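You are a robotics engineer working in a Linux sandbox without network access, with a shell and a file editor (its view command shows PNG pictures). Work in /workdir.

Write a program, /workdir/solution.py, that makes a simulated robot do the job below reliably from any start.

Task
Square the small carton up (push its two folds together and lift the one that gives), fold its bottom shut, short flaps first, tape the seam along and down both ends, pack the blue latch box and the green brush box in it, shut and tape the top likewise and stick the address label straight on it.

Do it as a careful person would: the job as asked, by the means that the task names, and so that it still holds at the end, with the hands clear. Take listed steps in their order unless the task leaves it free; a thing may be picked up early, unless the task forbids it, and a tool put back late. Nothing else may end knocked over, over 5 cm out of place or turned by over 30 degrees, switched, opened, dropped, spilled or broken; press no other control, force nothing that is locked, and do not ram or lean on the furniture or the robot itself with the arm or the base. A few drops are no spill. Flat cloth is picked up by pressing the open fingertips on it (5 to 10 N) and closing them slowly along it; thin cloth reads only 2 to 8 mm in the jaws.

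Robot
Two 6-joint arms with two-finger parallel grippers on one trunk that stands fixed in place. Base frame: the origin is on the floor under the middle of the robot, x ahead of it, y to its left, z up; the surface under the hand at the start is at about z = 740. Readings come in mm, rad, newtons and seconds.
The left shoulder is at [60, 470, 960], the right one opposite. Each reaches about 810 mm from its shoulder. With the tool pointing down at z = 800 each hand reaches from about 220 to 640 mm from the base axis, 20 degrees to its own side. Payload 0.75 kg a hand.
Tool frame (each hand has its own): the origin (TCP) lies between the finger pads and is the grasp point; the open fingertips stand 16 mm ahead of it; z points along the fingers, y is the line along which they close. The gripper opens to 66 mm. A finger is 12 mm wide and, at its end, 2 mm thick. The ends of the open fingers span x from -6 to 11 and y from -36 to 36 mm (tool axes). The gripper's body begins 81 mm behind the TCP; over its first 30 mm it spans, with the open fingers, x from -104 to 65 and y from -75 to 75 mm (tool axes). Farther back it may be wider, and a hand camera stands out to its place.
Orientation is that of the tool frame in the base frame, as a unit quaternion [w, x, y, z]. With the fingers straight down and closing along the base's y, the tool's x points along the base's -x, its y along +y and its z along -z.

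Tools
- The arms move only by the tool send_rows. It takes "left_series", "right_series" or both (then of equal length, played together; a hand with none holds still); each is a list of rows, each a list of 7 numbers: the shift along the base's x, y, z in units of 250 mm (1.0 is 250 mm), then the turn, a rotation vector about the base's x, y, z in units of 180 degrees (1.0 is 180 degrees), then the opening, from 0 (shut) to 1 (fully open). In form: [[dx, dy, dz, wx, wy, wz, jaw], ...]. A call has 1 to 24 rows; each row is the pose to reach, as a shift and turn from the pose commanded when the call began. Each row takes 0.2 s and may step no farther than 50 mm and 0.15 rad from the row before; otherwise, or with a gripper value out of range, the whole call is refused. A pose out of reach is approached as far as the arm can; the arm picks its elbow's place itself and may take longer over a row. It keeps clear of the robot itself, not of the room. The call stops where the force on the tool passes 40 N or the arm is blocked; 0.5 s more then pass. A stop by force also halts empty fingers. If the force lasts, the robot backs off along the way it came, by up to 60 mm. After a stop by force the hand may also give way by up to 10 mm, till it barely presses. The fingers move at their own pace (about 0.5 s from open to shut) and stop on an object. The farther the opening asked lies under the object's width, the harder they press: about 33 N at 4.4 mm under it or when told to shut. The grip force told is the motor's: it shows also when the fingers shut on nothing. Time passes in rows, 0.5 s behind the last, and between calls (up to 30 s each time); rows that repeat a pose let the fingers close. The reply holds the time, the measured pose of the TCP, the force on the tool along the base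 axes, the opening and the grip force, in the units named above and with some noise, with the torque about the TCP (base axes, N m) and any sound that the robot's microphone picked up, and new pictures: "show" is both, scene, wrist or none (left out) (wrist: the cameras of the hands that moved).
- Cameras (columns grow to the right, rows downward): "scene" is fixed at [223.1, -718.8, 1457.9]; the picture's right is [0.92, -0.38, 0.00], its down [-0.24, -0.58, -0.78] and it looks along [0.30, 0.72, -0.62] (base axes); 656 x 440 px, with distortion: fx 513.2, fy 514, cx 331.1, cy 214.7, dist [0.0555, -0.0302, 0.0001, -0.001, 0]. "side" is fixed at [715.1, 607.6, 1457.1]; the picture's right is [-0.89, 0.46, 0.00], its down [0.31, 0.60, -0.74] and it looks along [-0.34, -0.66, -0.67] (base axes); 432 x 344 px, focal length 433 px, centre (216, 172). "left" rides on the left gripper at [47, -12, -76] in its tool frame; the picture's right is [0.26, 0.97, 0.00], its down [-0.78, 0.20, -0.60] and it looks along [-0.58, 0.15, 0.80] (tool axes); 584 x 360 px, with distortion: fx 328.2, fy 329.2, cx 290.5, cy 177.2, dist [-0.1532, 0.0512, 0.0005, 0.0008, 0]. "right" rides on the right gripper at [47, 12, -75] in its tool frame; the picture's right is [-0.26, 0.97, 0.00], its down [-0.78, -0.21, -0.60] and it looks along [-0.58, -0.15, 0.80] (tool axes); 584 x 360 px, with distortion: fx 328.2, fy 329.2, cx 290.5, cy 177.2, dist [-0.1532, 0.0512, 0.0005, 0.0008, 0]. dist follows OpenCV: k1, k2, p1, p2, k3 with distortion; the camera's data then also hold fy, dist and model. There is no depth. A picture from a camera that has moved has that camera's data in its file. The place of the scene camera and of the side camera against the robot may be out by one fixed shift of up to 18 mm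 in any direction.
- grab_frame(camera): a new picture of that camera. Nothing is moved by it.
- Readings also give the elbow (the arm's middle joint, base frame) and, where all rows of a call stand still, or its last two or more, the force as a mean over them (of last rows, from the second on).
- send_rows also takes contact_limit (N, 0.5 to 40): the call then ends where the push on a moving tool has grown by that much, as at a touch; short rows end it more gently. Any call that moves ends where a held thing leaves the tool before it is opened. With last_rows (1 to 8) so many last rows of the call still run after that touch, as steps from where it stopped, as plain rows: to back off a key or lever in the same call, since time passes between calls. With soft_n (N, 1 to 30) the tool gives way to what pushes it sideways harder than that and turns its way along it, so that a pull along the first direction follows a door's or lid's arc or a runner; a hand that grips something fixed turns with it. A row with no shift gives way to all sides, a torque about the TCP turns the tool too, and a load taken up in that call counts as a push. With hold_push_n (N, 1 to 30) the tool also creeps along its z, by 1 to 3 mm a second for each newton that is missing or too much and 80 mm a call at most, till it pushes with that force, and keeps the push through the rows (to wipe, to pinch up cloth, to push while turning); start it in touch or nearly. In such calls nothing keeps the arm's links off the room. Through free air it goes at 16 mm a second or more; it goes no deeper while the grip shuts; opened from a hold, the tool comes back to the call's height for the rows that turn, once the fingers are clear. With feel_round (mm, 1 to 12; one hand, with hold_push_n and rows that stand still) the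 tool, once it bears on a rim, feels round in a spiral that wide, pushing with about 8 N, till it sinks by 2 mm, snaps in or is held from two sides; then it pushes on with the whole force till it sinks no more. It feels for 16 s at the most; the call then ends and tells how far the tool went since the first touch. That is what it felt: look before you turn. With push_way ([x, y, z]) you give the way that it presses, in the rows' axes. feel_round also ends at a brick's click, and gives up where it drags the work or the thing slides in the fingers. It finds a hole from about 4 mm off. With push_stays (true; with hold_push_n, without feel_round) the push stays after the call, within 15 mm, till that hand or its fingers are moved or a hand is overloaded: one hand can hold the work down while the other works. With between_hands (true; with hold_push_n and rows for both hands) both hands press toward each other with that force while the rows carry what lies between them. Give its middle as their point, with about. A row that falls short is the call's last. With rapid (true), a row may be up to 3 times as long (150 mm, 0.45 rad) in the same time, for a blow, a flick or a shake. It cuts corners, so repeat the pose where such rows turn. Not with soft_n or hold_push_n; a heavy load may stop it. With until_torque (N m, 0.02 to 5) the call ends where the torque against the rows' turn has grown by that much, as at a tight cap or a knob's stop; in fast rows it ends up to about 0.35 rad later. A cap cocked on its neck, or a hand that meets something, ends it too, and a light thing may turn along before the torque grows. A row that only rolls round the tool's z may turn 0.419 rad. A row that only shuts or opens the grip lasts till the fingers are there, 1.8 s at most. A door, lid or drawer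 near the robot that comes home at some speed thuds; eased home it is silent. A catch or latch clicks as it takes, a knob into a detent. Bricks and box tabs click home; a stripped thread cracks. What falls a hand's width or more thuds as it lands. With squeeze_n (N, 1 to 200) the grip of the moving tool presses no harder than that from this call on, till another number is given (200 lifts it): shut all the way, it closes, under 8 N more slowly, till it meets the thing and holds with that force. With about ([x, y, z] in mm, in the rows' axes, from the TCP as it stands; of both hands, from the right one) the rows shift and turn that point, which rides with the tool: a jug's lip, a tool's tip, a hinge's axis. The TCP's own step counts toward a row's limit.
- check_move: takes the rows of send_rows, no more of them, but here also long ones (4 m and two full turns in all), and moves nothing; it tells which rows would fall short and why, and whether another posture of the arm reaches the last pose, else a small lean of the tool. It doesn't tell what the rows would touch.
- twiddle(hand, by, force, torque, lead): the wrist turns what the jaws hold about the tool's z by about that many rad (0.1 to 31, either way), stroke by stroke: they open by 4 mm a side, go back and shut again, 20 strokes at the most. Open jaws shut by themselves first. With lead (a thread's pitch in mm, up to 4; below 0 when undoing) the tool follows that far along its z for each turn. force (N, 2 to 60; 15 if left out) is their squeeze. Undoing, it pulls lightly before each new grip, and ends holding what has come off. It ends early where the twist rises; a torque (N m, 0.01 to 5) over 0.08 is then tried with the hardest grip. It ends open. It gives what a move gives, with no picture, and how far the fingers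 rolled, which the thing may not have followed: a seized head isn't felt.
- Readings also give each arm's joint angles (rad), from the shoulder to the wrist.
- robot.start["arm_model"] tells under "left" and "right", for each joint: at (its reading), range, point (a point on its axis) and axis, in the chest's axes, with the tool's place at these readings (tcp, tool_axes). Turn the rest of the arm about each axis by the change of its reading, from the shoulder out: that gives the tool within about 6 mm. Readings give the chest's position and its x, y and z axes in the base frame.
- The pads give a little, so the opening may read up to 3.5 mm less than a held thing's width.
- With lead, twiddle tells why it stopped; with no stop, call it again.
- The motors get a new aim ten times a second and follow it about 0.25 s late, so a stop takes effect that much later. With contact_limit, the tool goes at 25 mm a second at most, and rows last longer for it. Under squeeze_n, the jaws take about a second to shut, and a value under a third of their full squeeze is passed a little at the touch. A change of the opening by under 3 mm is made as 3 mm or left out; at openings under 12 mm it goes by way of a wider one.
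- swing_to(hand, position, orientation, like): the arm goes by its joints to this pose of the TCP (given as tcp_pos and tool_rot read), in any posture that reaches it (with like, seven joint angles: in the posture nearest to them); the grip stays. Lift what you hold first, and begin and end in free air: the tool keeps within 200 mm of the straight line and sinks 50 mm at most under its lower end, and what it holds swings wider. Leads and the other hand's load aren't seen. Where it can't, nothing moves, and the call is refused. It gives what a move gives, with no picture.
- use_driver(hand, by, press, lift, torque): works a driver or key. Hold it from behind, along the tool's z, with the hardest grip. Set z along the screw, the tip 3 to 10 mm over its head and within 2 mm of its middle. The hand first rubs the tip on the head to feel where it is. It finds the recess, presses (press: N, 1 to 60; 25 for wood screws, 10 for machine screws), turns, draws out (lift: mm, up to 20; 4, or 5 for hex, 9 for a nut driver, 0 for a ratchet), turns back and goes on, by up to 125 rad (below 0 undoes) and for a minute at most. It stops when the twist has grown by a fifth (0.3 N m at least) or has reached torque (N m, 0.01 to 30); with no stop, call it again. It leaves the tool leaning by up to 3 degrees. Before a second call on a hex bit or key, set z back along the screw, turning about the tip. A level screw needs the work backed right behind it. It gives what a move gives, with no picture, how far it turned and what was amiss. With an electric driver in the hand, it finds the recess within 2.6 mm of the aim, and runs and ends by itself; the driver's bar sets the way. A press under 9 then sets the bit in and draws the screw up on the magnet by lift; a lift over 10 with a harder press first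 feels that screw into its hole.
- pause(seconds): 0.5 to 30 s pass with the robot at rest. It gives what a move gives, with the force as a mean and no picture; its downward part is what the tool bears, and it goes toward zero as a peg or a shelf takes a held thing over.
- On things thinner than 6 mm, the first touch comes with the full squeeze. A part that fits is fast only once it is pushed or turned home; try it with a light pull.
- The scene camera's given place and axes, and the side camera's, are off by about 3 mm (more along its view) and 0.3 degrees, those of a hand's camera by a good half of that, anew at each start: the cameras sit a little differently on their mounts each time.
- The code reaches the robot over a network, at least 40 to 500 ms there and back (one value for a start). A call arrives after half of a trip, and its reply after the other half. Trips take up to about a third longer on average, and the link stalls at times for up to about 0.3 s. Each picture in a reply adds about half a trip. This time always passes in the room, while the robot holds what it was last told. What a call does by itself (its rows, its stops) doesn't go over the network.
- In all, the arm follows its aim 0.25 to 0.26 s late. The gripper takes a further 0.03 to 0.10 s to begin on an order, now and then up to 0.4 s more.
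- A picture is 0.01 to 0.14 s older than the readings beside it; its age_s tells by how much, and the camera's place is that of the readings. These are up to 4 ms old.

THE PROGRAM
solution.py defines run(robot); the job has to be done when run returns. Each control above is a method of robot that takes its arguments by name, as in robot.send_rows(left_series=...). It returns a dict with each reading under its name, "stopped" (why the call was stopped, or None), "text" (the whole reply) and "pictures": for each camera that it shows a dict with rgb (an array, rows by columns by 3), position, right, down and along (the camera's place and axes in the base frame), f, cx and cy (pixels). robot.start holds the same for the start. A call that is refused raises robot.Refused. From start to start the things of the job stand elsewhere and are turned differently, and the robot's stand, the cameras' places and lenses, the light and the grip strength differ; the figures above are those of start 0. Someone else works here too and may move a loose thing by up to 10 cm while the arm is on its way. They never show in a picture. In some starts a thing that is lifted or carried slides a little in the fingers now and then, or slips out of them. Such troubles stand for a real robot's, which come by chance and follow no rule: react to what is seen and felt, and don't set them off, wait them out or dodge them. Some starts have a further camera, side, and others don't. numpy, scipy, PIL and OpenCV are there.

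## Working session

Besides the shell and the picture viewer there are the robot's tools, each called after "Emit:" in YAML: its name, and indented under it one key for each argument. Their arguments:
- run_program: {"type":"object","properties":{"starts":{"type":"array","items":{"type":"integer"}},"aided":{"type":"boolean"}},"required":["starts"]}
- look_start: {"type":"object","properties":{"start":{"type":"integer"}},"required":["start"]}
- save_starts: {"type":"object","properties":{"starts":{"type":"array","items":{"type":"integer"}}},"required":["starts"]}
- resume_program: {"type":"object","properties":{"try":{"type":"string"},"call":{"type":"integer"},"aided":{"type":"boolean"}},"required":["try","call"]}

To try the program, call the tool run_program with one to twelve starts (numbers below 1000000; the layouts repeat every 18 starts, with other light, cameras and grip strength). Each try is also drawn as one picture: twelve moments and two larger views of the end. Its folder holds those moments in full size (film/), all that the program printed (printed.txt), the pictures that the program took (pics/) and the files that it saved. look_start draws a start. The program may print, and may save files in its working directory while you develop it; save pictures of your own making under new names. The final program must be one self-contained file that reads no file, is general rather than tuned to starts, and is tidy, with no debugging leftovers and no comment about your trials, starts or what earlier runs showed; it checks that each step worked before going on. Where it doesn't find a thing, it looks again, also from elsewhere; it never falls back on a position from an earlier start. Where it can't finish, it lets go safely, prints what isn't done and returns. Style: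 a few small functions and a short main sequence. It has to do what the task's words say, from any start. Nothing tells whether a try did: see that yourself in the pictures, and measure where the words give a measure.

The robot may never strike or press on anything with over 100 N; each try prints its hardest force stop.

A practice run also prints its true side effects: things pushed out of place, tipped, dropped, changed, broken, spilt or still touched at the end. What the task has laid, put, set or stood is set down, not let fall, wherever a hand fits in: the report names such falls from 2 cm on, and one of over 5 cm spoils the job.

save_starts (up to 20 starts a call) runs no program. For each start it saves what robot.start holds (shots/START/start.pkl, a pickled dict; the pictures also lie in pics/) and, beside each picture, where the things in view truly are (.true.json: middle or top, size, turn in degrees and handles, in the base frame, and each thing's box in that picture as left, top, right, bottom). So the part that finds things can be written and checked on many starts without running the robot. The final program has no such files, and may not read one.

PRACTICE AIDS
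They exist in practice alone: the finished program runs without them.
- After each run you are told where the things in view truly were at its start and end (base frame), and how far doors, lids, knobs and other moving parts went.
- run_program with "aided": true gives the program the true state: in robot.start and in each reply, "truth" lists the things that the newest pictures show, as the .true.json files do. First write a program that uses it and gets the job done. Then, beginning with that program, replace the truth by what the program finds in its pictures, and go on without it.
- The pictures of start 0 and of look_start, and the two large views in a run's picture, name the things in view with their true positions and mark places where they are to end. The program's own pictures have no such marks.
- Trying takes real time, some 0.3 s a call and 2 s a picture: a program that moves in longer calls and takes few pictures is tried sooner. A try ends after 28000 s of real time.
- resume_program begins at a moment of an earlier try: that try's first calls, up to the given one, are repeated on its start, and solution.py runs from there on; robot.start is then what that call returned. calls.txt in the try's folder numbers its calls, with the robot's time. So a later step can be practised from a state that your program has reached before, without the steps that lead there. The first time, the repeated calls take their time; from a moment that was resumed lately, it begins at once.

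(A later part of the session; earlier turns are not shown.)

```bash
cd /workdir/dev && for f in e1 e2 e3 e13 e15 e16 e17 e18 e19 gun; do echo "#### $f"; cat $f.py; done
```

```text
#### e1
def run(robot):
    b = begin(robot)
    RL, RR = tilt(-90, 40, -90), tilt(90, 15, 90); P = (2.5, -33, 16)
    b.swing({'left': tip([440, 75, 850], RL), 'right': at([445, -335, 850], RR, P)}, jaws={'left': 0, 'right': 1})
    b.move({'left': tip([445, 70, 760], RL), 'right': at([445, -332, 760], RR, P)})
    b.trim('left', 'right'); say(b, 'trim')
    b.shift({'left': -24 * Z, 'right': -28 * Z}, 5); say(b, 'down')
    z0 = where(b.right, P)[2]; log('z0', z0)
    b.shift({'left': -14 * Y + 2 * Z, 'right': 14 * Z + 8 * Y}, 5)
    c = vec(*b.robot.truth['small carton']['centre'])
    servo(b, 'right', [c[0], c[1] - 264, z0 + 8.7], P); say(b, 'at %.1f' % (where(b.right, P)[2] - z0))
    b.shift({'right': 12 * Y}, 3); say(b, 'in %.1f' % (where(b.right, P)[2] - z0))
    b.shift({'right': 17 * Y, 'left': -12 * Y - 6 * X}, 4); say(b, 'in %.1f' % (where(b.right, P)[2] - z0))
    b.shift({'right': 3 * Y + 30 * Z}, 4); say(b, 'lift')
    if wall(b) < 5: return
    B = vec(*b.robot.truth['small carton']['centre']) + vec(0, -110, 1.5)
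    arc = lambda a, r=150: at(B + vec(0, -r * math.cos(math.radians(a)), r * math.sin(math.radians(a)) - 4), RR, P)
    b.move({'right': [arc(20, 138), arc(30, 145)], 'left': [(b.left.goal[0] + k * (Y + .5 * X), RL) for k in (5, 10)]}, 8); say(b, '30')
    b.move({'right': [arc(a) for a in (40, 50, 60)]}, 10); say(b, '60'); snap(b, 'scene')
    mark(b, 'w60', B=B)
    b.move({'right': [arc(a) for a in (70, 80, 90)]}, 10); say(b, '90'); snap(b, 'scene', 'side', 'right')
    mark(b, 'w90', B=B)
    b.shift({'right': -60 * Y}, 8); say(b, 'back'); snap(b, 'scene')
    b.shift({'right': -40 * Y + 30 * Z}, 8); say(b, 'back'); snap(b, 'scene', 'side')
    b.take(b.robot.pause(seconds=5)); snap(b, 'scene'); say(b, 'wait')
#### e2
def run(robot):
    b = begin(robot); B = b.extra['B']; RL = b.left.goal[1]
    N = (2.5, 33, 16); R1 = tilt(90, -4, 90)
    say(b, 'start')
    top = where(b.right, N); top[2] = 892 - 4
    b.move({'right': at(top, R1, N)}, 8); say(b, 'press')
    b.move({'left': [(b.left.goal[0] + vec(-10, 30, 40), RL), tip([380, 250, 950], tilt(-60, 20))]}, 30); say(b, 'left away')
    mark(b, 'held90', B=B, top=top)
    arc = lambda a, dz=0: at(top + vec(0, -150 * math.cos(math.radians(a)), 150 * math.sin(math.radians(a)) - 150 + dz), R1, N)
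    for a in (105, 120, 135):
        b.move({'right': [arc(a - 7), arc(a)]}, 8); say(b, str(a))
    snap(b, 'scene')
    b.move({'right': [arc(130, 8), arc(120, 12)]}, 6); say(b, 'b120')
    b.move({'right': [arc(110, 14), arc(105, 16)]}, 6); say(b, 'b105')
    b.move({'right': [arc(95, 18), arc(90, 20)]}, 6); say(b, 'b90')
    b.shift({'right': 40 * Z}); snap(b, 'scene', 'side'); say(b, 'up')
    mark(b, 'set')
#### e3
def run(robot):
    b = begin(robot); b.right.sag[:] = np.radians([.4, .2, .2, -1.1, -1.6, 1.3])
    c, R = cframe(b); say(b, 'start')
    back = vec(*b.robot.truth['small carton back bottom flap']['pivot']); e3 = unit(R[:, 2] * [1, 1, 0])
    Rg = frame(e3, -Z)
    b.move({'right': (vec(300, -200, 1020), tilt(30, 40, 90))}); say(b, 'up')
    b.move({'right': [(back - 105 * e3 + 60 * Z, Rg), (back - 105 * e3, Rg)]}); b.trim('right'); say(b, 'before'); log(np.degrees(b.right.q))
    snap(b, 'scene', 'right')
    b.move({'right': (back + 6 * e3, Rg)}, 15); say(b, 'in')
    b.grip('right', 0); say(b, 'grip'); mark(b, 'pinch')
    ax = np.cross(Z, e3); P = vec(380, -160, 1000)
    b.move({'right': [(b.right.goal[0] + 50 * Z, Rg)]}, 15); say(b, 'lift')
    b.move({'right': [(P, rot(ax, 45) @ Rg), (P, rot(ax, 90) @ Rg)]}, 15); say(b, 'pitched'); snap(b, 'scene', 'side')
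    Rd = rot(Z, -105) @ rot(ax, 90) @ Rg; goal = vec(400, -90, 0) + 77 * flat(-105)
    b.move({'right': [(P, rot(Z, -50) @ rot(ax, 90) @ Rg), (goal + 1000 * Z, Rd), (goal + 940 * Z, Rd)]}, 15); b.trim('right'); say(b, 'yawed'); log(np.degrees(b.right.q))
    b.move({'right': (goal + 912 * Z, Rd)}, 6); say(b, 'down'); snap(b, 'scene', 'side')
    b.grip('right', 0.6); say(b, 'open')
    b.shift({'right': 120 * Z}, 20); say(b, 'out'); snap(b, 'scene', 'side')
    mark(b, 'stood')
#### e13
sg = {'left': 1, 'right': -1}
def leaning(toward, deg, y): return frame(-Z * math.cos(math.radians(deg)) - toward * math.sin(math.radians(deg)), y)
def splay(b, c, hd, to=None):
    d, n = flat(hd), flat(hd - 90)
    def P(h, a, up=0, c=c):
        s = sg[h]; H = c + s * 75 * n + 50.7 * Z
        return around(tip(H + s * (1.75 * n + 35 * d) + (44 + up) * Z, leaning(s * d, 22, n)), H, rot(np.cross(Z, s * n), a))
    b.swing({h: P(h, 0, 52) for h in HANDS}, {h: .9 for h in HANDS}); b.move({h: P(h, 0) for h in HANDS}, 15); b.trim(*HANDS); say(b, 'over')
    b.move({h: [P(h, 0)] * 3 for h in HANDS}, jaws={h: 0 for h in HANDS}); say(b, 'pinch')
    if to is not None:
        b.move({h: [P(h, 0, 8), P(h, 0, 8, to), P(h, 0, 0, to)] for h in HANDS}, 12); c = to; say(b, 'carried')
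    b.move({h: [P(h, a, 0, c) for a in (15, 30, 45, 60, 75, 75, 75, 75, 75, 75)] for h in HANDS}, 12); say(b, 'bent'); snap(b, 'side')
    b.move({h: [P(h, a, 0, c) for a in (60, 42)] for h in HANDS}, 12)
    b.move({h: [P(h, 42, 0, c)] * 2 for h in HANDS}, jaws={h: .5 for h in HANDS}); b.move({h: [P(h, 42, 50, c), P(h, 15, 90, c)] for h in HANDS}); say(b, 'splayed')
def crease(b, c, hd, to=None):
    d = flat(hd); R = {h: leaning(sg[h] * d, 8, -d * sg[h]) for h in HANDS}
    def P(h, s, z, gap):
        "inner fingertip s inside the wall, z over the hinge"
        return at(c + sg[h] * (110 - s) * d + (46.7 + z) * Z, R[h], (2.5, gap / 2, 16))
    hold = lambda up: tip(c + 113 * d + (46.7 + 42 + up) * Z, leaning(d, 5 + up / 5, -d))
    b.swing({'left': hold(60)}, {'left': 1}); b.move({'left': hold(0)}, 20); b.grip('left', 0); say(b, 'held')
    if to is not None: c = to; b.move({'left': hold(0)}, 8); say(b, 'slid')
    b.swing({'right': P('right', -22, 95, 66)}, {'right': 1}); b.move({'right': P('right', -22, 55, 66)}, 20)
    for h in ('right', 'left'):
        if h == 'left': b.grip(h, 1); b.move({h: [hold(50), P(h, -22, 95, 66), P(h, -22, 55, 66)]})
        b.move({h: [P(h, *p, 66) for p in ((0, 55), (25, 48), (42, 28), (46, 0), (42, -25), (36, -38))]}, 10); say(b, 'down', [h])
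        b.move({h: [P(h, 36 - 24 * t, -38, 66 - 49 * t) for t in (.25, .5, .75, 1, 1, 1)]}, 6, {h: 17 / 66}); b.take(b.robot.pause(seconds=1.5)); say(b, 'squeezed', [h]); snap(b, 'side')
    b.move({h: [P(h, 25, -36, 40), P(h, 38, -25, 60)] for h in HANDS}, 8, {h: 60 / 66 for h in HANDS}); b.move({h: [P(h, 42, 10, 60), P(h, 10, 95, 60)] for h in HANDS}, 20); say(b, 'creased')
def longs(b, c, hd):
    d, n = flat(hd), flat(hd - 90)
    def P(h, a, r=55, lean=45, off=5):
        s = sg[h]; H = c + s * 75 * n + 50.7 * Z
        return tip(H + rot(np.cross(s * n, Z), a) @ (r * Z + s * off * n), tilt(hd - 45 + 90 + 90 * s, lean, 180))
    b.swing({h: (P(h, -65, 70)[0] + 90 * Z + sg[h] * 30 * n, P(h, -65)[1]) for h in HANDS}, {h: 0 for h in HANDS})
    b.move({h: [P(h, -68, 95), P(h, -62, 60)] for h in HANDS}, 20); say(b, 'ready')
    b.move({h: [P(h, a) for a in (-45, -30, -15, 0, 15, 30, 45)] for h in HANDS}, 12); say(b, 'half')
    b.move({h: [P(h, a, 50) for a in (60, 75, 90, 100)] for h in HANDS}, 10); b.take(b.robot.pause(seconds=1.5)); say(b, 'shut'); snap(b, 'side')
    b.move({h: [P(h, 60, 50), P(h, 35, 55), P(h, 10, 120)] for h in HANDS}, 15); say(b, 'let go')
def run(robot):
    b = begin(robot); snap(b, 'scene'); c, hd = work(b); to = vec(370, -65, c[2])
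    splay(b, c, hd, to); c = to; mark(b, 'splayed')
    crease(b, c, hd); mark(b, 'creased')
    longs(b, c, hd); snap(b, 'side'); mark(b, 'longs')
#### e15
def run(robot):
    b = begin(robot)
    for a in b.arm.values(): a.settle()
    snap(b, 'scene'); c, hd = work(b, (368, -65, 866.3), 136); d = flat(hd); f = -d; zt = c[2] + 54.2
    G = rz(math.radians(10)); o = vec(459, -476, 769) - G @ vec(-141.5, 50.5, 0)
    T = lambda a, z, g: gun_hand(vec(c[0], c[1], zt + z) + a * d, gun_axes(f, g))
    take_gun(b, o, G, f, T(-170, -30, 88)); snap(b, 'scene', 'side')
    H = lambda up: tip(vec(c[0], c[1], zt + up) + 10 * d, tilt(hd + 180, 40, 180))
    b.swing({'left': H(85)}, {'left': 1}); b.trim('left'); b.move({'left': H(35)}, 10); b.move({'left': H(0)}, 5, {'left': .5}, push={'left': -16 * Z}); say(b, 'roof', ['left']); mark(b, 'roof', c=c, hd=hd)
    b.move({'right': T(-145, -55, 85)}, 15); b.trim('right'); b.move({'right': T(-125.5, -55, 85)}, 4, push={'right': 4 * d}); say(b, 'wall'); log(gun_true(b)); snap(b, 'scene')
    b.move({'right': T(-125.5, -8, 88)}, 5); say(b, 'up'); snap(b, 'scene'); log(gun_true(b))
    b.move({'right': [T(-121, 6, 90), T(-108, 12, 93)]}, 4, push={'right': 3 * d - 6 * Z}); say(b, 'corner'); log(gun_true(b))
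    b.move({'right': T(-60, 12, 97)}, 5, push={'right': 2 * d - 10 * Z}); say(b, 'on top'); snap(b, 'scene', 'side'); log(gun_true(b)); news(b); mark(b, 'ontop', c=c, hd=hd)
#### e16
def run(robot):
    b = begin(robot); r = b.right; r.mass, r.point = in_tool(vec(-115, 48, 0)), in_tool(vec(0, 0, 0))
    snap(b, 'scene'); c, hd = vec(366, -66, 866.3), 136; d = flat(hd); f = -d; zt = c[2] + 54.2
    T = lambda a, z, g: gun_hand(vec(c[0], c[1], zt + z) + a * d, gun_axes(f, g))
    def go(tag, pts, speed, push, cams=()):
        b.move({'right': [T(*p) for p in pts]}, speed, push={'right': push}); say(b, tag, ['right'], 0); log(gun_true(b), state(b)); snap(b, *cams) if cams else 0
    b.move({'right': T(-150, -55, 110)}, 15); b.trim('right')
    go('wall', [(-122, -55, 110)], 4, 7 * d); b.take(b.robot.pause(seconds=1)); snap(b, 'side')
    go('up1', [(-122, -35, 110)], 4, 7 * d); go('up2', [(-122, -8, 110)], 4, 7 * d, ['side'])
    go('over', [(-122, 8, 105), (-114, 16, 100), (-95, 16, 98)], 4, 2 * d); go('press', [(-85, 12, 98)], 4, 2 * d - 12 * Z, ['side', 'scene'])
    go('on top', [(-50, 12, 100)], 5, 3 * d - 12 * Z, ['side', 'scene']); news(b); mark(b, 'ontop', c=c, hd=hd)
#### e17
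def run(robot):
    b = begin(robot); r = b.right; r.weight = 5.2
    snap(b, 'scene'); c, hd = vec(367, -65, 866.3), 137; d = flat(hd); n = flat(hd - 90); f = -d; zt = c[2] + 54.2; o = vec(c[0], c[1], zt)
    T = lambda a, z, g: gun_hand(o + z * Z + a * d, gun_axes(f, g))
    def go(tag, pts, speed, push, cams=()):
        b.move({'right': [T(*p) for p in pts]}, speed, push={'right': push}); p = where(r, r.point) - o
        log('#%d %s roller a%.0f n%.0f z%.0f F%s' % (b.robot.n, tag, p @ d, p @ n, p[2], r.force), gun_true(b)); snap(b, *cams) if cams else 0
    b.shift({'left': 25 * Z}, 10, push={'left': 0 * Z})
    S = lambda up, out=0: tip(o + up * Z + (60 + out) * n + 10 * d, tilt(hd + 120, 42, 0))
    b.shift({'left': 30 * Z + 50 * d + 40 * n}, 25); b.swing({'left': S(50, 30)}, {'left': 0}); b.move({'left': S(12)}, 15); b.move({'left': S(0)}, 4, push={'left': -16 * Z})
    go('mid', [(30, 12, 92)], 10, -10 * Z); go('tilt', [(75, 12, 50)], 10, -8 * Z); go('end', [(100, 12, 35)], 8, -7 * Z); mark(b, 'end')
    go('corner', [(112, 11, 33), (122, 3, 31), (127, -10, 30)], 4, -2 * d); go('wall', [(125, -18, 30)], 4, -7 * d)
    go('down', [(124, -46, 30)], 5, -7 * d, ['scene']); mark(b, 'down')
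    for g in (45, 52, 58, 64, 70, 76, 82):
        go('cut%d' % g, [(125, -46, g)], 6, -4 * d)
        if 'snap' in b.reply['text']: break
    snap(b, 'scene'); go('back', [(140, -50, g)], 4, 0 * d); go('away', [(160, -46, g)], 10, 0 * d, ['scene', 'side']); mark(b, 'cut')
#### e18
def run(robot):
    b = begin(robot); r = b.right; r.weight = 4.5
    snap(b, 'scene'); c, hd = vec(367, -65, 866.3), 137; d = flat(hd); n = flat(hd - 90); f = -d; zt = c[2] + 54.2; o = vec(c[0], c[1], zt); A = np.array([d, n, Z])
    def go(tag, pts, speed, push, cams=()):
        b.move({'right': [gun_pose(o + z * Z + a * d, gun_axes(f, g), push) for a, z, g in pts]}, speed, push={'right': push}); p = A @ (roller(b) - o)
        log('#%d %s roller' % (b.robot.n, tag), p, 'true', A @ (true_roller(b) - o), r.force, gun_true(b)[-24:]); snap(b, *cams) if cams else 0
        return p
    top = go('light', [(100, 12, 30)], 6, -3.5 * Z)[2]
    for a in range(108, 150, 6):
        p = go('feel', [(a, 12, 30)], 4, -3.5 * Z)
        if p[2] < top - 9: break
    go('corner', [(a + 2, top - 30, 30)], 4, -2 * d - Z); p = go('wall', [(a, top - 32, 30)], 4, -7 * d); z = top - 57
    p = go('down', [(p[0], z, 30)], 5, -7 * d, ['scene']); a = p[0]; z += top - 57 - p[2]; mark(b, 'down', a=a, z=z)
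    for g in (45, 52, 58, 64, 70, 76, 82):
        go('cut%d' % g, [(a, z, g)], 6, -3 * d)
        if 'snap' in b.reply['text']: break
    snap(b, 'scene'); go('back', [(a + 8, z - 12, g)], 3, 0 * d); go('away', [(a + 30, z - 10, g)], 10, 0 * d, ['scene', 'side']); mark(b, 'cut')
#### e19
def put_gun(b, o, G, f):
    r = b.right; up = lambda z: gun_hand(o + z * Z, G)
    p = up(280)[0]; yaw = math.degrees(math.atan2(f[1], f[0]) - math.atan2(G[1, 1], G[0, 1])) % 360; G1 = G @ rot(Y, 45)
    to = gun_hand(vec(480, -190, 930), gun_axes(f, 88))
    b.move({'right': [gun_hand(where(r, r.point) + 100 * Z, gun_axes(f, 70)), to]}, 25); say(b, 'over', ['right'], 0); log(gun_true(b))
    b.move({'right': [(p + t * (to[0] - p) * vec(.7, .7, 1), rot(Z, yaw * t) @ G1 @ GRIP[1]) for t in (1, .75, .5, .25, 0)] + [up(170), up(40)]}, 20); b.trim('right'); say(b, 'above', ['right'], 0); snap(b, 'scene'); log(gun_true(b), thing(b, 'yellow tape gun'))
    r.weight = 0; b.move({'right': up(0)}, 5); say(b, 'down', ['right'], 0); log(gun_true(b), thing(b, 'yellow tape gun'))
    b.grip('right', 1); log(thing(b, 'yellow tape gun')); b.move({'right': up(110)}, 20); r.point = TIP * Z; snap(b, 'right'); log(thing(b, 'yellow tape gun'))
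def clamp_pose(h, c, hd, roll, lean, out=0):
    d = flat(hd); s = sg[h]; R = rot(d, roll); k = math.radians(lean)
    return tip(c + s * (113.5 + out) * d, frame(-s * d * math.cos(k) - R @ Z * math.sin(k), -R @ flat(hd + 90) * s))
def turn_over(b, c, hd, way=1):
    P = lambda dz, hd, roll, lean, out=0, dx=0: {h: clamp_pose(h, vec(c[0] + dx, c[1], 844 + dz), hd, way * roll, lean, out) for h in HANDS}
    W = lambda pts: {h: [P(*p)[h] for p in pts] for h in HANDS}
    press = lambda hd, f: {h: -sg[h] * f * flat(hd) for h in HANDS}
    b.swing(P(90, hd, 0, 60, 30), {h: 1 for h in HANDS}); b.move(P(0, hd, 0, 55, 20), 20); b.trim(*HANDS); say(b, 'ready')
    b.move(P(0, hd, 0, 55, 7), 4, push=press(hd, 9)); say(b, 'clamped'); snap(b, 'scene')
    b.move(P(25, hd, 0, 55, 7), 8); say(b, 'lifted')
    b.move(W([(80, 115, 0, 50, 6), (80, 95, 0, 45, 6)]), 12, push=press(95, 9)); say(b, 'yawed')
    b.move(W([(80, 95, 0, 15, 3), (80, 95, 90, 0, 0)]), 14); say(b, 'half'); snap(b, 'scene')
    b.move(W([(80, 95, 180, -15, 2), (70, 95, 180, -45, 4)]), 14); say(b, 'rolled'); snap(b, 'scene')
    b.move(W([(-15, 95, 180, -50, 4)]), 14); b.move(W([(-30, 95, 180, -50, 4)]), 5); say(b, 'down')
    b.move(W([(-28, 95, 180, -50, 22)]), 6, push=press(95, 0)); b.move(W([(130, 95, 180, -60, 30)]), 30); snap(b, 'scene', 'side'); say(b, 'clear')
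def run(robot):
    b = begin(robot); r, l = b.right, b.left
    c, hd = vec(367, -65, 866.3), 137; d = flat(hd); n = flat(hd - 90); f = -d
    G = rz(math.radians(10)); o = vec(459, -476, 769) - G @ vec(-141.5, 50.5, 0)
    b.shift({'left': 25 * Z}, 10, push={'left': 0 * Z}); b.shift({'left': 60 * Z + 130 * n + 30 * d}, 30, jaws={'left': 1})
    put_gun(b, o, G, f); mark(b, 'gunback')
    b.swing({'left': look_pose('left', c + 260 * d + 190 * Z + 40 * n, c + 113 * d + 20 * Z, Z)}); snap(b, 'left', 'scene')
    mark(b, 'looked')
    turn_over(b, c, hd, 1); mark(b, 'upright')
#### gun
SKEW = 40.5
GRIP = vec(-190, 31, -2), rot(Y, -SKEW) @ frame(-Z, -Y)
def gun_hand(p, G): return p + G @ GRIP[0], G @ GRIP[1]
def gun_axes(f, g): return np.column_stack([f, Z, np.cross(f, Z)]) @ rz(-math.radians(g))
def in_tool(p): return GRIP[1].T @ (p - GRIP[0])
def gun_true(b):
    t = {t['name']: t for t in b.reply['truth']}.get('yellow tape gun')
    if not t or DRY: return ''
    p, R = b.right.pose; G = R @ GRIP[1].T; o = p - G @ GRIP[0]
    ce, ha = G.T @ (vec(*t['centre']) - o), G.T @ (vec(*t['handles'][0]) - o); a = ce - ha
    return '   gun off %s skew %+.1f gamma %+.1f T%s' % (ha - vec(-235, 33.5, 0), -math.degrees(math.atan2(a[2], a[0])), 10.3 - math.degrees(math.atan2(a[1], math.hypot(a[0], a[2]))), np.round(1000 * G.T @ vec(*b.reply.get('right_wrist_torque', (0, 0, 0)))))
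def take_gun(b, o, G, f, to):
    r = b.right; up = lambda z: gun_hand(o + z * Z, G)
    b.swing({'right': up(110)}, {'right': 1}, wrist=(0, 1, 2.5)); b.move({'right': up(45)}, 25); b.trim('right'); b.move({'right': up(0)}, 10); b.grip('right', 0); say(b, 'grip', ['right'], 0); log(gun_true(b))
    r.weight, r.mass, r.point = 4., in_tool(vec(-115, 48, 0)), in_tool(vec(0, 0, 0))
    b.move({'right': up(60)}, 8); say(b, 'lift', ['right'], 0); log(gun_true(b))
    p = up(280)[0]; yaw = math.degrees(math.atan2(f[1], f[0]) - math.atan2(G[1, 1], G[0, 1])) % 360; G1 = G @ rot(Y, 45)
    b.move({'right': [(up(170)[0], G @ GRIP[1]), (p, G1 @ GRIP[1])]}, 20); say(b, 'pitched', ['right'], 0); log(gun_true(b))
    b.move({'right': [(p + t * (to[0] + 30 * Z - p) * vec(.7, .7, 1), rot(Z, yaw * t) @ G1 @ GRIP[1]) for t in (.25, .5, .75, 1)] + [to]}, 15); b.trim('right'); say(b, 'upright', ['right'], 0); log(gun_true(b))
FLEX = math.radians(4.2) / 1000
def gun_pose(p, G, force):
    p, R = gun_hand(p, G); w = G[:, 2]
    torque = np.cross(-G @ GRIP[0], force) + np.cross(G @ (vec(-115, 48, 0) - GRIP[0]), 5.0 * Z)
    return p, turn(w * FLEX * (torque @ w)) @ R
def roller(b):
    p, R = b.right.pose; w = (R @ GRIP[1].T)[:, 2]
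    return p + turn(w * FLEX * 1000 * (vec(*b.reply.get('right_wrist_torque', (0, 0, 0))) @ w)) @ R @ b.right.point
def true_roller(b):
    t = {t['name']: t for t in b.reply['truth']}.get('yellow tape gun')
    if not t or DRY: return np.zeros(3)
    ce, ha = vec(*t['centre']), vec(*t['handles'][0]); w = (b.right.pose[1] @ GRIP[1].T)[:, 2]; a = unit(ce - ha); w = unit(w - a * (w @ a))
    u = rot(w, -10.3) @ a
    return ce + 141.5 * u - 50.5 * np.cross(w, u)
```

```bash
cd /workdir/dev && for f in e22 e23 e24 e25 devtools collect; do echo "#### $f"; cat $f.py; done
```

```text
#### e22
def corner_pose(h, p, hd, yaw, roll, lean, out=0):
    d, n, s, k = flat(hd), flat(hd - 90), sg[h], math.radians(lean); w = unit(d + n)
    R = rot(Z, yaw) @ rot(113.5 * d + 78.5 * n, roll)
    return tip(p + s * R @ (113.5 * d + 78.5 * n + (out - 33) * w), R @ frame(-s * w * math.cos(k) - Z * math.sin(k), s * np.cross(Z, w)))
def turn_over(b, c, hd, way=-1, yaw=-10):
    P = lambda z, yaw, roll, lean, out=0: {h: corner_pose(h, vec(c[0], c[1], z), hd, yaw, way * roll, lean, out) for h in HANDS}
    W = lambda pts: {h: [P(*p)[h] for p in pts] for h in HANDS}
    press = lambda yaw, f: {h: -sg[h] * f * flat(hd - 34.7 + yaw) for h in HANDS}
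    b.swing(P(940, 0, 0, 45, 60), {h: 1 for h in HANDS}); b.move(P(844, 0, 0, 30, 45), 20); b.trim(*HANDS); say(b, 'ready')
    b.move(P(844, 0, 0, 30, 2), 6, push=press(0, 14)); say(b, 'clamped')
    b.move(P(870, 0, 0, 30, 2), 8); say(b, 'lifted')
    b.move(W([(955, 0, 0, 10, 0), (955, 0, 90, 0, 0)]), 11); say(b, 'half'); snap(b, 'scene'); assert not b.reply['stopped']
    b.move(W([(955, 0, 180, -10, 0), (835, yaw, 180, -35, 2)]), 11, push=press(yaw, 14)); say(b, 'rolled')
    b.move(W([(814, yaw, 180, -35, 2)]), 5); say(b, 'down')
    b.move(W([(816, yaw, 180, -35, 12)]), 6, push=press(yaw, 0)); b.move(W([(816, yaw, 180, -35, 50), (960, yaw, 180, -55, 60)]), 30, {h: 1 for h in HANDS}); snap(b, 'scene'); say(b, 'clear')
def carry(b, c, hd, to, hd2):
    P = lambda c, hd, up: tip(c - 76.75 * flat(hd - 90) + (50.7 + 30 + up) * Z, frame(-Z, -flat(hd - 90)))
    b.swing({'right': P(c, hd, 70)}, {'right': .8}); b.move({'right': P(c, hd, 0)}, 15); b.grip('right', 0); say(b, 'pinched', ['right'])
    b.move({'right': [P(c, hd, 12), P((c + to) / 2, (hd + hd2) / 2, 12), P(to, hd2, 12), P(to, hd2, 0)]}, 15); b.grip('right', .6); say(b, 'carried', ['right']); b.move({'right': P(to, hd2, 70)})
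def run(robot):
    b = begin(robot); c, hd = vec(369, -65, 866.3), 136
    turn_over(b, c, hd); mark(b, 'upright'); assert DRY or cframe(b)[1][2, 2] > .99
    c, hd = work(b, (369, -65, 794.2), 57); to = vec(350, -10, 794.2); c[2] = 794.2
    b.move({'left': tip(vec(330, 220, 980), tilt(-60, 20))})
    carry(b, c, hd, to, 137); snap(b, 'scene'); c, hd = work(b, to, 137); c[2] = 794.2
    splay(b, c, hd); mark(b, 'splayed')
    c, hd = work(b, to, 137); c[2] = 794.2; b.move({'right': tip(vec(380, -300, 1000), tilt(40, 10))})
    for name, a in (('green brush box', 32), ('blue latch box', -20)): pack(b, name, c, hd, a)
    mark(b, 'packed')
    to = vec(372, -65, 794.2); crease(b, c, hd, to); c = to; mark(b, 'creased'); longs(b, c, hd); snap(b, 'scene'); mark(b, 'longs')
def pack(b, name, c, hd, a):
    t = b.robot.truth[name]; p = vec(*t['centre']); half = t['size'][2] / 2; d, n = flat(hd), flat(hd - 90)
    x = flat(t['yaw'] + (90 if t['size'][1] > t['size'][0] else 0)); x *= np.sign(x @ (SHOULDER['left'] - p + 200 * X))
    H = lambda p, x: tip(p + (half - 14) * Z, frame(-Z * math.cos(.21) - x * math.sin(.21), np.cross(-Z, x)))
    b.swing({'left': H(p + 110 * Z, x)}, {'left': 1}); snap(b, 'left'); b.move({'left': H(p + 40 * Z, x)}, 25); b.trim('left'); b.move({'left': H(p, x)}, 12); b.grip('left', 0); say(b, 'grip', ['left'], 0)
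    to = vec(c[0], c[1], 747 + half) + a * d - 13 * n
    b.move({'left': [H(p + 190 * Z, x), H(to + 190 * Z, n), H(to + 110 * Z, n)]}, 25); b.trim('left'); say(b, 'over', ['left'], 0); log(thing(b, name))
    b.move({'left': [H(to + 15 * Z, n)]}, 15); b.move({'left': H(to, n)}, 5); say(b, 'down', ['left']); snap(b, 'scene'); b.grip('left', (b.left.gap + 7) / 66); b.move({'left': H(to + 170 * Z, n)}, 20); snap(b, 'scene')
    t = b.robot.truth[name]; log(name, np.array([d, n, Z]) @ (vec(*t['centre']) - c), t['yaw'], state(b))
#### e23
def run(robot):
    b = begin(robot); c, hd = vec(369, -65, 866.3), 136; d, n = flat(hd), flat(hd - 90); zt = 920.5; l = b.left
    u = X; E = vec(493, 220, 814.5)
    def H(p, u, pitch): return tip(p, frame(u * math.cos(math.radians(pitch)) - Z * math.sin(math.radians(pitch)), Z))
    def tell(tag):
        t = {t['name']: t for t in b.reply['truth']}.get('address label')
        log('#%d' % b.robot.n, tag, l.tip, l.gap, l.force, t and {k: v for k, v in t.items() if k not in ('name', 'box')}, b.robot.truth['label feeder']['centre'])
    b.swing({'left': tip(vec(330, 200, 1000), tilt(-40, 20))}); b.swing({'left': look_pose('left', E + vec(-110, 0, 130), E + 20 * X, Z)}); snap(b, 'left')
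    Q = E + 17 * u
    b.swing({'left': H(Q - 35 * u + 50 * Z, u, 55)}, {'left': .7}); b.trim('left'); snap(b, 'left'); b.move({'left': H(Q - 3 * Z, u, 55)}, 10); tell('in'); snap(b, 'left'); mark(b, 'in')
    b.grip('left', 0); tell('grip'); snap(b, 'left', 'side')
    b.move({'left': H(Q + 10 * u + 40 * Z, u, 55)}, 5); tell('peel1'); snap(b, 'side')
    b.move({'left': H(Q + 20 * u + 130 * Z, u, 55)}, 8); tell('peel2'); snap(b, 'side', 'scene')
    P = vec(c[0], c[1], zt) + 35 * n + 40 * d
    b.move({'left': [H(Q + 230 * Z, u, 55), H(P + 120 * Z, -d, 22)]}, 20); b.trim('left'); tell('over'); snap(b, 'side', 'scene', 'left'); mark(b, 'over')
    b.move({'left': H(P + 50 * Z, -d, 22)}, 10); tell('50'); snap(b, 'scene')
#### e24
def run(robot):
    b = begin(robot); c, hd = vec(368, -64, 920.5), 136; d, n = flat(hd), flat(hd - 90); l = b.left; A = np.array([d, n, Z])
    def H(a, z, pitch=22): return tip(c + a * d + 35 * n + z * Z, frame(-d * math.cos(math.radians(pitch)) - Z * math.sin(math.radians(pitch)), Z))
    W = lambda a, z: tip(c + a * d + 35 * n + z * Z, tilt(hd - 60, 30, 0))
    def tell(tag):
        t = {t['name']: t for t in b.reply['truth']}.get('address label')
        log('#%d' % b.robot.n, tag, A @ (l.tip - c), l.gap, l.force, 'R', A @ (b.right.tip - c), t and (A @ (vec(*t['centre']) - c), t['yaw'], t['tilt'], t['foot_top_z']))
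    b.move({'left': H(25, 65)}, 12); b.trim('left'); tell('65'); b.move({'left': H(25, 50)}, 5); tell('50')
    b.move({'left': [H(32, 35), H(37, 20), H(39, 7)]}, 5); tell('laid'); snap(b, 'side')
    b.swing({'right': W(-35, 70)}, {'right': 0}); b.move({'right': W(-35, 10)}, 15); b.move({'right': W(-35, 0)}, 4, push={'right': -6 * Z}); b.move({'right': W(0, 0)}, 6); tell('pressed'); mark(b, 'pressed')
    b.move({'left': H(39, 9)}, 5); b.grip('left', .15); tell('open'); b.move({'left': H(50, 9)}, 4); tell('out1'); b.move({'left': H(75, 12)}, 5); tell('out2'); snap(b, 'side')
    b.move({'left': H(150, 60)}, 20); tell('away')
    b.move({'right': [W(52, 0), W(-52, 0)]}, 8); tell('wiped'); b.move({'right': W(-52, 60)}, 15, push={'right': 0 * Z}); b.shift({'right': -150 * n}, 30); snap(b, 'side', 'scene'); tell('done')
#### e25
def run(robot):
    b = begin(robot); r = b.right
    for a in b.arm.values(): a.offset = np.zeros(6); a.aim = a.q.copy()
    def C():
        t = b.robot.truth['small carton']; return vec(*t['centre']), t['yaw']
    def tell(tag): log('#%d' % b.robot.n, tag, r.tip, r.force, *C())
    c, yaw = C(); p = c + 75 * flat(yaw); p[2] = 752
    b.swing({'right': tip(p + 150 * Z, tilt(30, 0))}, {'right': 1}); snap(b, 'scene', 'right')
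    for lean, roll, jaw in ((0, 0, 1), (0, 0, .3), (4, 90, 1), (6, 0, 1), (6, 180, 1)):
        R = tilt(30, lean, roll) @ rz(0) if roll != 180 else tilt(210, lean, 180)
        c, yaw = C(); p = c + 75 * flat(yaw); p[2] = 752
        b.move({'right': tip(p + 25 * Z, R)}, 25, {'right': jaw}); b.move({'right': tip(p, R)}, 5, push={'right': -9 * Z}); tell('press %s' % ((lean, roll, jaw),))
        b.move({'right': tip(p + vec(-20, 15, 0), R)}, 5); tell('  drag'); b.move({'right': tip(p + vec(-20, 15, 25), R)}, 10, push={'right': 0 * Z})
    c, yaw = C(); e3 = flat(yaw + 90); p = c + 75 * flat(yaw); p[2] = 740; R = tilt(yaw + 90, 15, 0)
    b.move({'right': [tip(p + 150 * e3 + 50 * Z, R), tip(p + 150 * e3 + 15 * Z, R)]}, 20, {'right': 1}); b.move({'right': tip(p + 150 * e3, R)}, 4, push={'right': -3 * Z}); tell('behind'); snap(b, 'right')
    for k in (100, 50, 0): b.move({'right': tip(p + k * e3, R)}, 8); tell('  pull')
    snap(b, 'scene')
#### devtools
import pickle
np.set_printoptions(precision=1, suppress=True, linewidth=200)
LOG = open('log.txt', 'w')
def log(*a): print(*a, file=LOG, flush=True)
class Rec:
    def __init__(s, robot):
        s._r = robot; s.start = robot.start; s.Refused = robot.Refused; s.f = open('calls.pkl', 'wb'); s.n = 0; s.body = None; s.truth = {}
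        pickle.dump(('start', {}, s.strip(robot.start), None), s.f)
    def strip(s, r): return {k: (v if k != 'pictures' else {c: {a: b for a, b in p.items() if a != 'rgb'} for c, p in v.items()}) for k, v in r.items()}
    def __getattr__(s, n):
        def f(**k):
            r = getattr(s._r, n)(**k); s.n += 1
            pickle.dump((n, k, s.strip(r), None), s.f); s.f.flush()
            s.truth.update({t['name']: t for t in r.get('truth', [])})
            if r.get('stopped'): log('  #%d STOP' % s.n, r['stopped'][:110])
            for l in r['text'].split('\n'):
                if 'sound' in l or 'heard' in l or 'microphone' in l: log('  #%d' % s.n, l[:100])
            return r
        return f
def state(b):
    T = {t['name']: t for t in b.reply.get('truth', [])}
    f = lambda n: ('%d' % round(T['small carton ' + n]['now'])) if 'small carton ' + n in T else '?'
    w = f('left wall') if f('left wall') != '?' else f('right wall')
    s = 'w%s' % w + ''.join(' %s[%s]' % (e[0], ' '.join(f('%s %s flap' % (k, e)) for k in ('left', 'right', 'front', 'back'))) for e in ('bottom', 'top'))
    return s + ' ' + cstate(b)
def say(b, tag='', hands=HANDS, st=True):
    i = lambda v: '(' + ' '.join('%d' % round(x) for x in v) + ')'
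    log('#%d %s %ds' % (b.robot.n, tag, b.reply['time_s']), *['%s%s e%s F%s g%d' % (h[0].upper(), i(b.arm[h].tip), i(b.arm[h].miss), i(b.arm[h].force), b.arm[h].gap) for h in hands], state(b) if st else '')
def snap(b, *cams):
    for c in cams or ('scene',): b.robot.grab_frame(camera=c)
def mark(b, name, **extra):
    st = {h: dict(offset=a.offset, jaw=a.jaw, told=a.told, aim=a.aim, sag=a.sag, push=a.push, point=a.point, weight=a.weight, mass=a.mass) for h, a in b.arm.items()}
    pickle.dump(dict(v=2, n=b.robot.n, arms=st, truth=b.robot.truth, extra=extra), open('mark_%s.pkl' % name, 'wb')); log('== mark', name, 'call', b.robot.n)
def begin(robot):
    b = Body(Rec(robot)); b.extra = {}
    b.robot.truth.update({t['name']: t for t in robot.start.get('truth', [])})
    if RESUME:
        import base64
        st = pickle.loads(base64.b64decode(RESUME)); b.robot.n = st['n']; b.extra = st['extra']
        b.robot.truth = {**st['truth'], **b.robot.truth}
        for h, a in b.arm.items(): a.__dict__.update(st['arms'][h])
        if 'v' not in st:
            for a, w in ((b.left, [.86, -.73, .08]), (b.right, [-.96, -.86, .06])):
                a.told = a.told[0] + vec(0, -.9, 8.5), a.told[1] @ turn(np.radians(w)); a.sag = np.zeros(6)
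        return b
    b.left.offset = np.radians([1.5, .1, .35, -3.5, -1.7, 1.5]); b.right.offset = np.radians([.4, .8, -.4, -2.2, .46, -1.3])
    for a in b.arm.values(): a.aim = a.q + a.offset; a.jaw = 1. if a.gap > 60 else 0.
    return b
def at(point, R, local): return np.asarray(point, float) - R @ np.asarray(local, float), R
def where(arm, local): return arm.pose[0] + arm.pose[1] @ np.asarray(local, float)
def servo(b, h, target, local=(0, 0, 16), axes=(0, 1, 2), n=4, tol=0.7):
    for _ in range(n):
        d = np.zeros(3); e = np.asarray(target, float) - where(b.arm[h], local)
        d[list(axes)] = e[list(axes)]
        if np.linalg.norm(d) < tol: break
        b.shift({h: d * 0.9}, 5)
def wall(b): return b.robot.truth['small carton left wall']['now']
def cframe(b):
    """true carton frame: centre, axes (e1 to left wall, e2 front->back, e3 bottom->top)"""
    T = {t['name']: t for t in b.reply['truth']}; A, P = [], []
    for n, d, h in (('left', vec(111.75, 0, 0), 46.7), ('right', vec(-111.75, 0, 0), 46.7), ('back', vec(0, 76.75, 0), 50.7), ('front', vec(0, -76.75, 0), 50.7)):
        w = T.get('small carton %s wall' % n if n != 'front' else 'small carton')
        if w: A.append(d); P.append(w['centre'])
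        for e, s in (('bottom', -1), ('top', 1)):
            f = T.get('small carton %s %s flap' % (n, e))
            if f: A.append(d + s * h * Z); P.append(f['pivot'])
    A, P = np.array(A), np.array(P, float)
    R = Rotation.align_vectors(P - P.mean(0), A - A.mean(0))[0].as_matrix()
    return P.mean(0) - R @ A.mean(0), R
def cstate(b):
    try: c, R = cframe(b)
    except Exception: return ''
    return 'c(%d %d %d) h%d e1z%.2f e2z%.2f e3z%.2f' % (*c, math.degrees(math.atan2(R[1, 0], R[0, 0])), *R[2])
def around(pose, point, R): return point + R @ (pose[0] - point), R @ pose[1]
def flat(deg): return vec(math.cos(math.radians(deg)), math.sin(math.radians(deg)), 0)
def look_pose(hand, eye, target, up, row=80):
    """Tool pose that puts the hand camera at eye, with target on the middle column at this row; up is the picture's up."""
    s = -SIDE[hand]; right = unit([.26 * s, .97, 0]); along = unit([-.58, .15 * s, .80]); down = np.cross(along, right)
    ray = unit(along + down * (row - 177) / 329)
    R = frame(np.asarray(target, float) - eye, up) @ frame(ray, -down).T
    return eye - R @ vec(47, -12 * s, -75.5), R
DRY = False
def work(b, nominal=(390, -110, 866.3), heading=140):
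    """centre and heading (toward the near-left end) of the standing carton"""
    if DRY: return vec(*nominal), heading
    c, R = cframe(b); hd = math.degrees(math.atan2(R[1, 0], R[0, 0]))
    return c, (hd - heading + 90) % 180 - 90 + heading
sg = {'left': 1, 'right': -1}
def leaning(toward, deg, y): return frame(-Z * math.cos(math.radians(deg)) - toward * math.sin(math.radians(deg)), y)
def thing(b, name):
    t = b.robot.truth.get(name); return t and {k: v for k, v in t.items() if k not in ('name', 'box', 'size')}
def news(b):
    log('   names', [n for n in b.robot.truth if not n.startswith('small carton')])
#### collect
def look_poses(b, hand, target, distance, tilts=(0, 20, 35)):
    lens, axes = b.arm[hand].lens
    sight = frame(axes @ vec(0, -0.15, 1), axes[:, 1])
    toward = bearing(SHOULDER[hand] - target)
    for lean, side in [(0, 0)] + list(itertools.product(tilts[1:], (-60, 0, 60))):
        ray = tilt(toward + 180 + side, lean)
        for roll in range(0, 360, 30):
            R = ray @ rz(math.radians(roll)) @ sight.T
            pose = target - distance * ray[:, 2] - R @ lens, R
            if b.room(hand, pose) > 25: yield pose
def look(b, hand, target, distance, tag):
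    poses = list(look_poses(b, hand, target, distance))
    if not poses: log('none', tag); return
    pose = min(poses, key=lambda p: np.abs(inverse(hand, p) - b.arm[hand].aim) @ [3, 3, 3, 1, 1, .7])
    b.travel({hand: pose}); b.robot.grab_frame(camera=hand); log(b.robot.n, tag, hand, np.degrees(b.arm[hand].q), b.arm[hand].miss)
def run(robot):
    b = Body(Rec(robot)); T = b.robot.truth
    b.things['far'] = Thing((900, 0, 870), 0, (270, 900, 140)); b.things['low'] = Thing((450, 0, 778), 0, (250, 900, 38))
    b.home(*HANDS)
    for h, t in (('right', (480, -540)), ('right', (420, -200)), ('left', (450, 220)), ('left', (400, 0))):
        if t == (450, 220): b.home('right')
        look(b, h, vec(*t, 740), 450, 'survey')
    t = T['small carton']; c = Thing(t['centre'], t['yaw'] + 180)
    for h in HANDS:
        s = SIDE[h]; spots = [c.at(*p) for p in ((-75, 0), (-75 + 150 * s, -90), (-75 + 150 * s, 90))]
        cand = [p for t, dist in zip(spots, (400, 260, 280)) for p in look_poses(b, h, t, dist)]
        if len(cand) < 20: cand += list(look_poses(b, h, spots[1], 420, (0, 40, 50)))
        Q = np.array([inverse(h, p) for p in cand]) * [2, 2, 2, 1, 1.5, .7]; pick = [int(np.linalg.norm(Q - Q.mean(0), axis=1).argmin())]
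        while len(pick) < 7: pick.append(int(np.linalg.norm(Q[:, None] - Q[pick], axis=2).min(1).argmax()))
        while pick:
            i = min(pick, key=lambda i: np.abs(inverse(h, cand[i]) - b.arm[h].aim).max()); pick.remove(i)
            b.travel({h: cand[i]}); b.robot.grab_frame(camera=h); log(b.robot.n, 'calib', h, np.degrees(b.arm[h].q), b.arm[h].miss)
        for n in (('blue latch box', 'green brush box', 'address label') if h == 'left' else ('yellow tape gun',)):
            if n in T: look(b, h, vec(*T[n]['centre']), 330 if h == 'right' else 240, n.split()[0])
        b.home(h)
```

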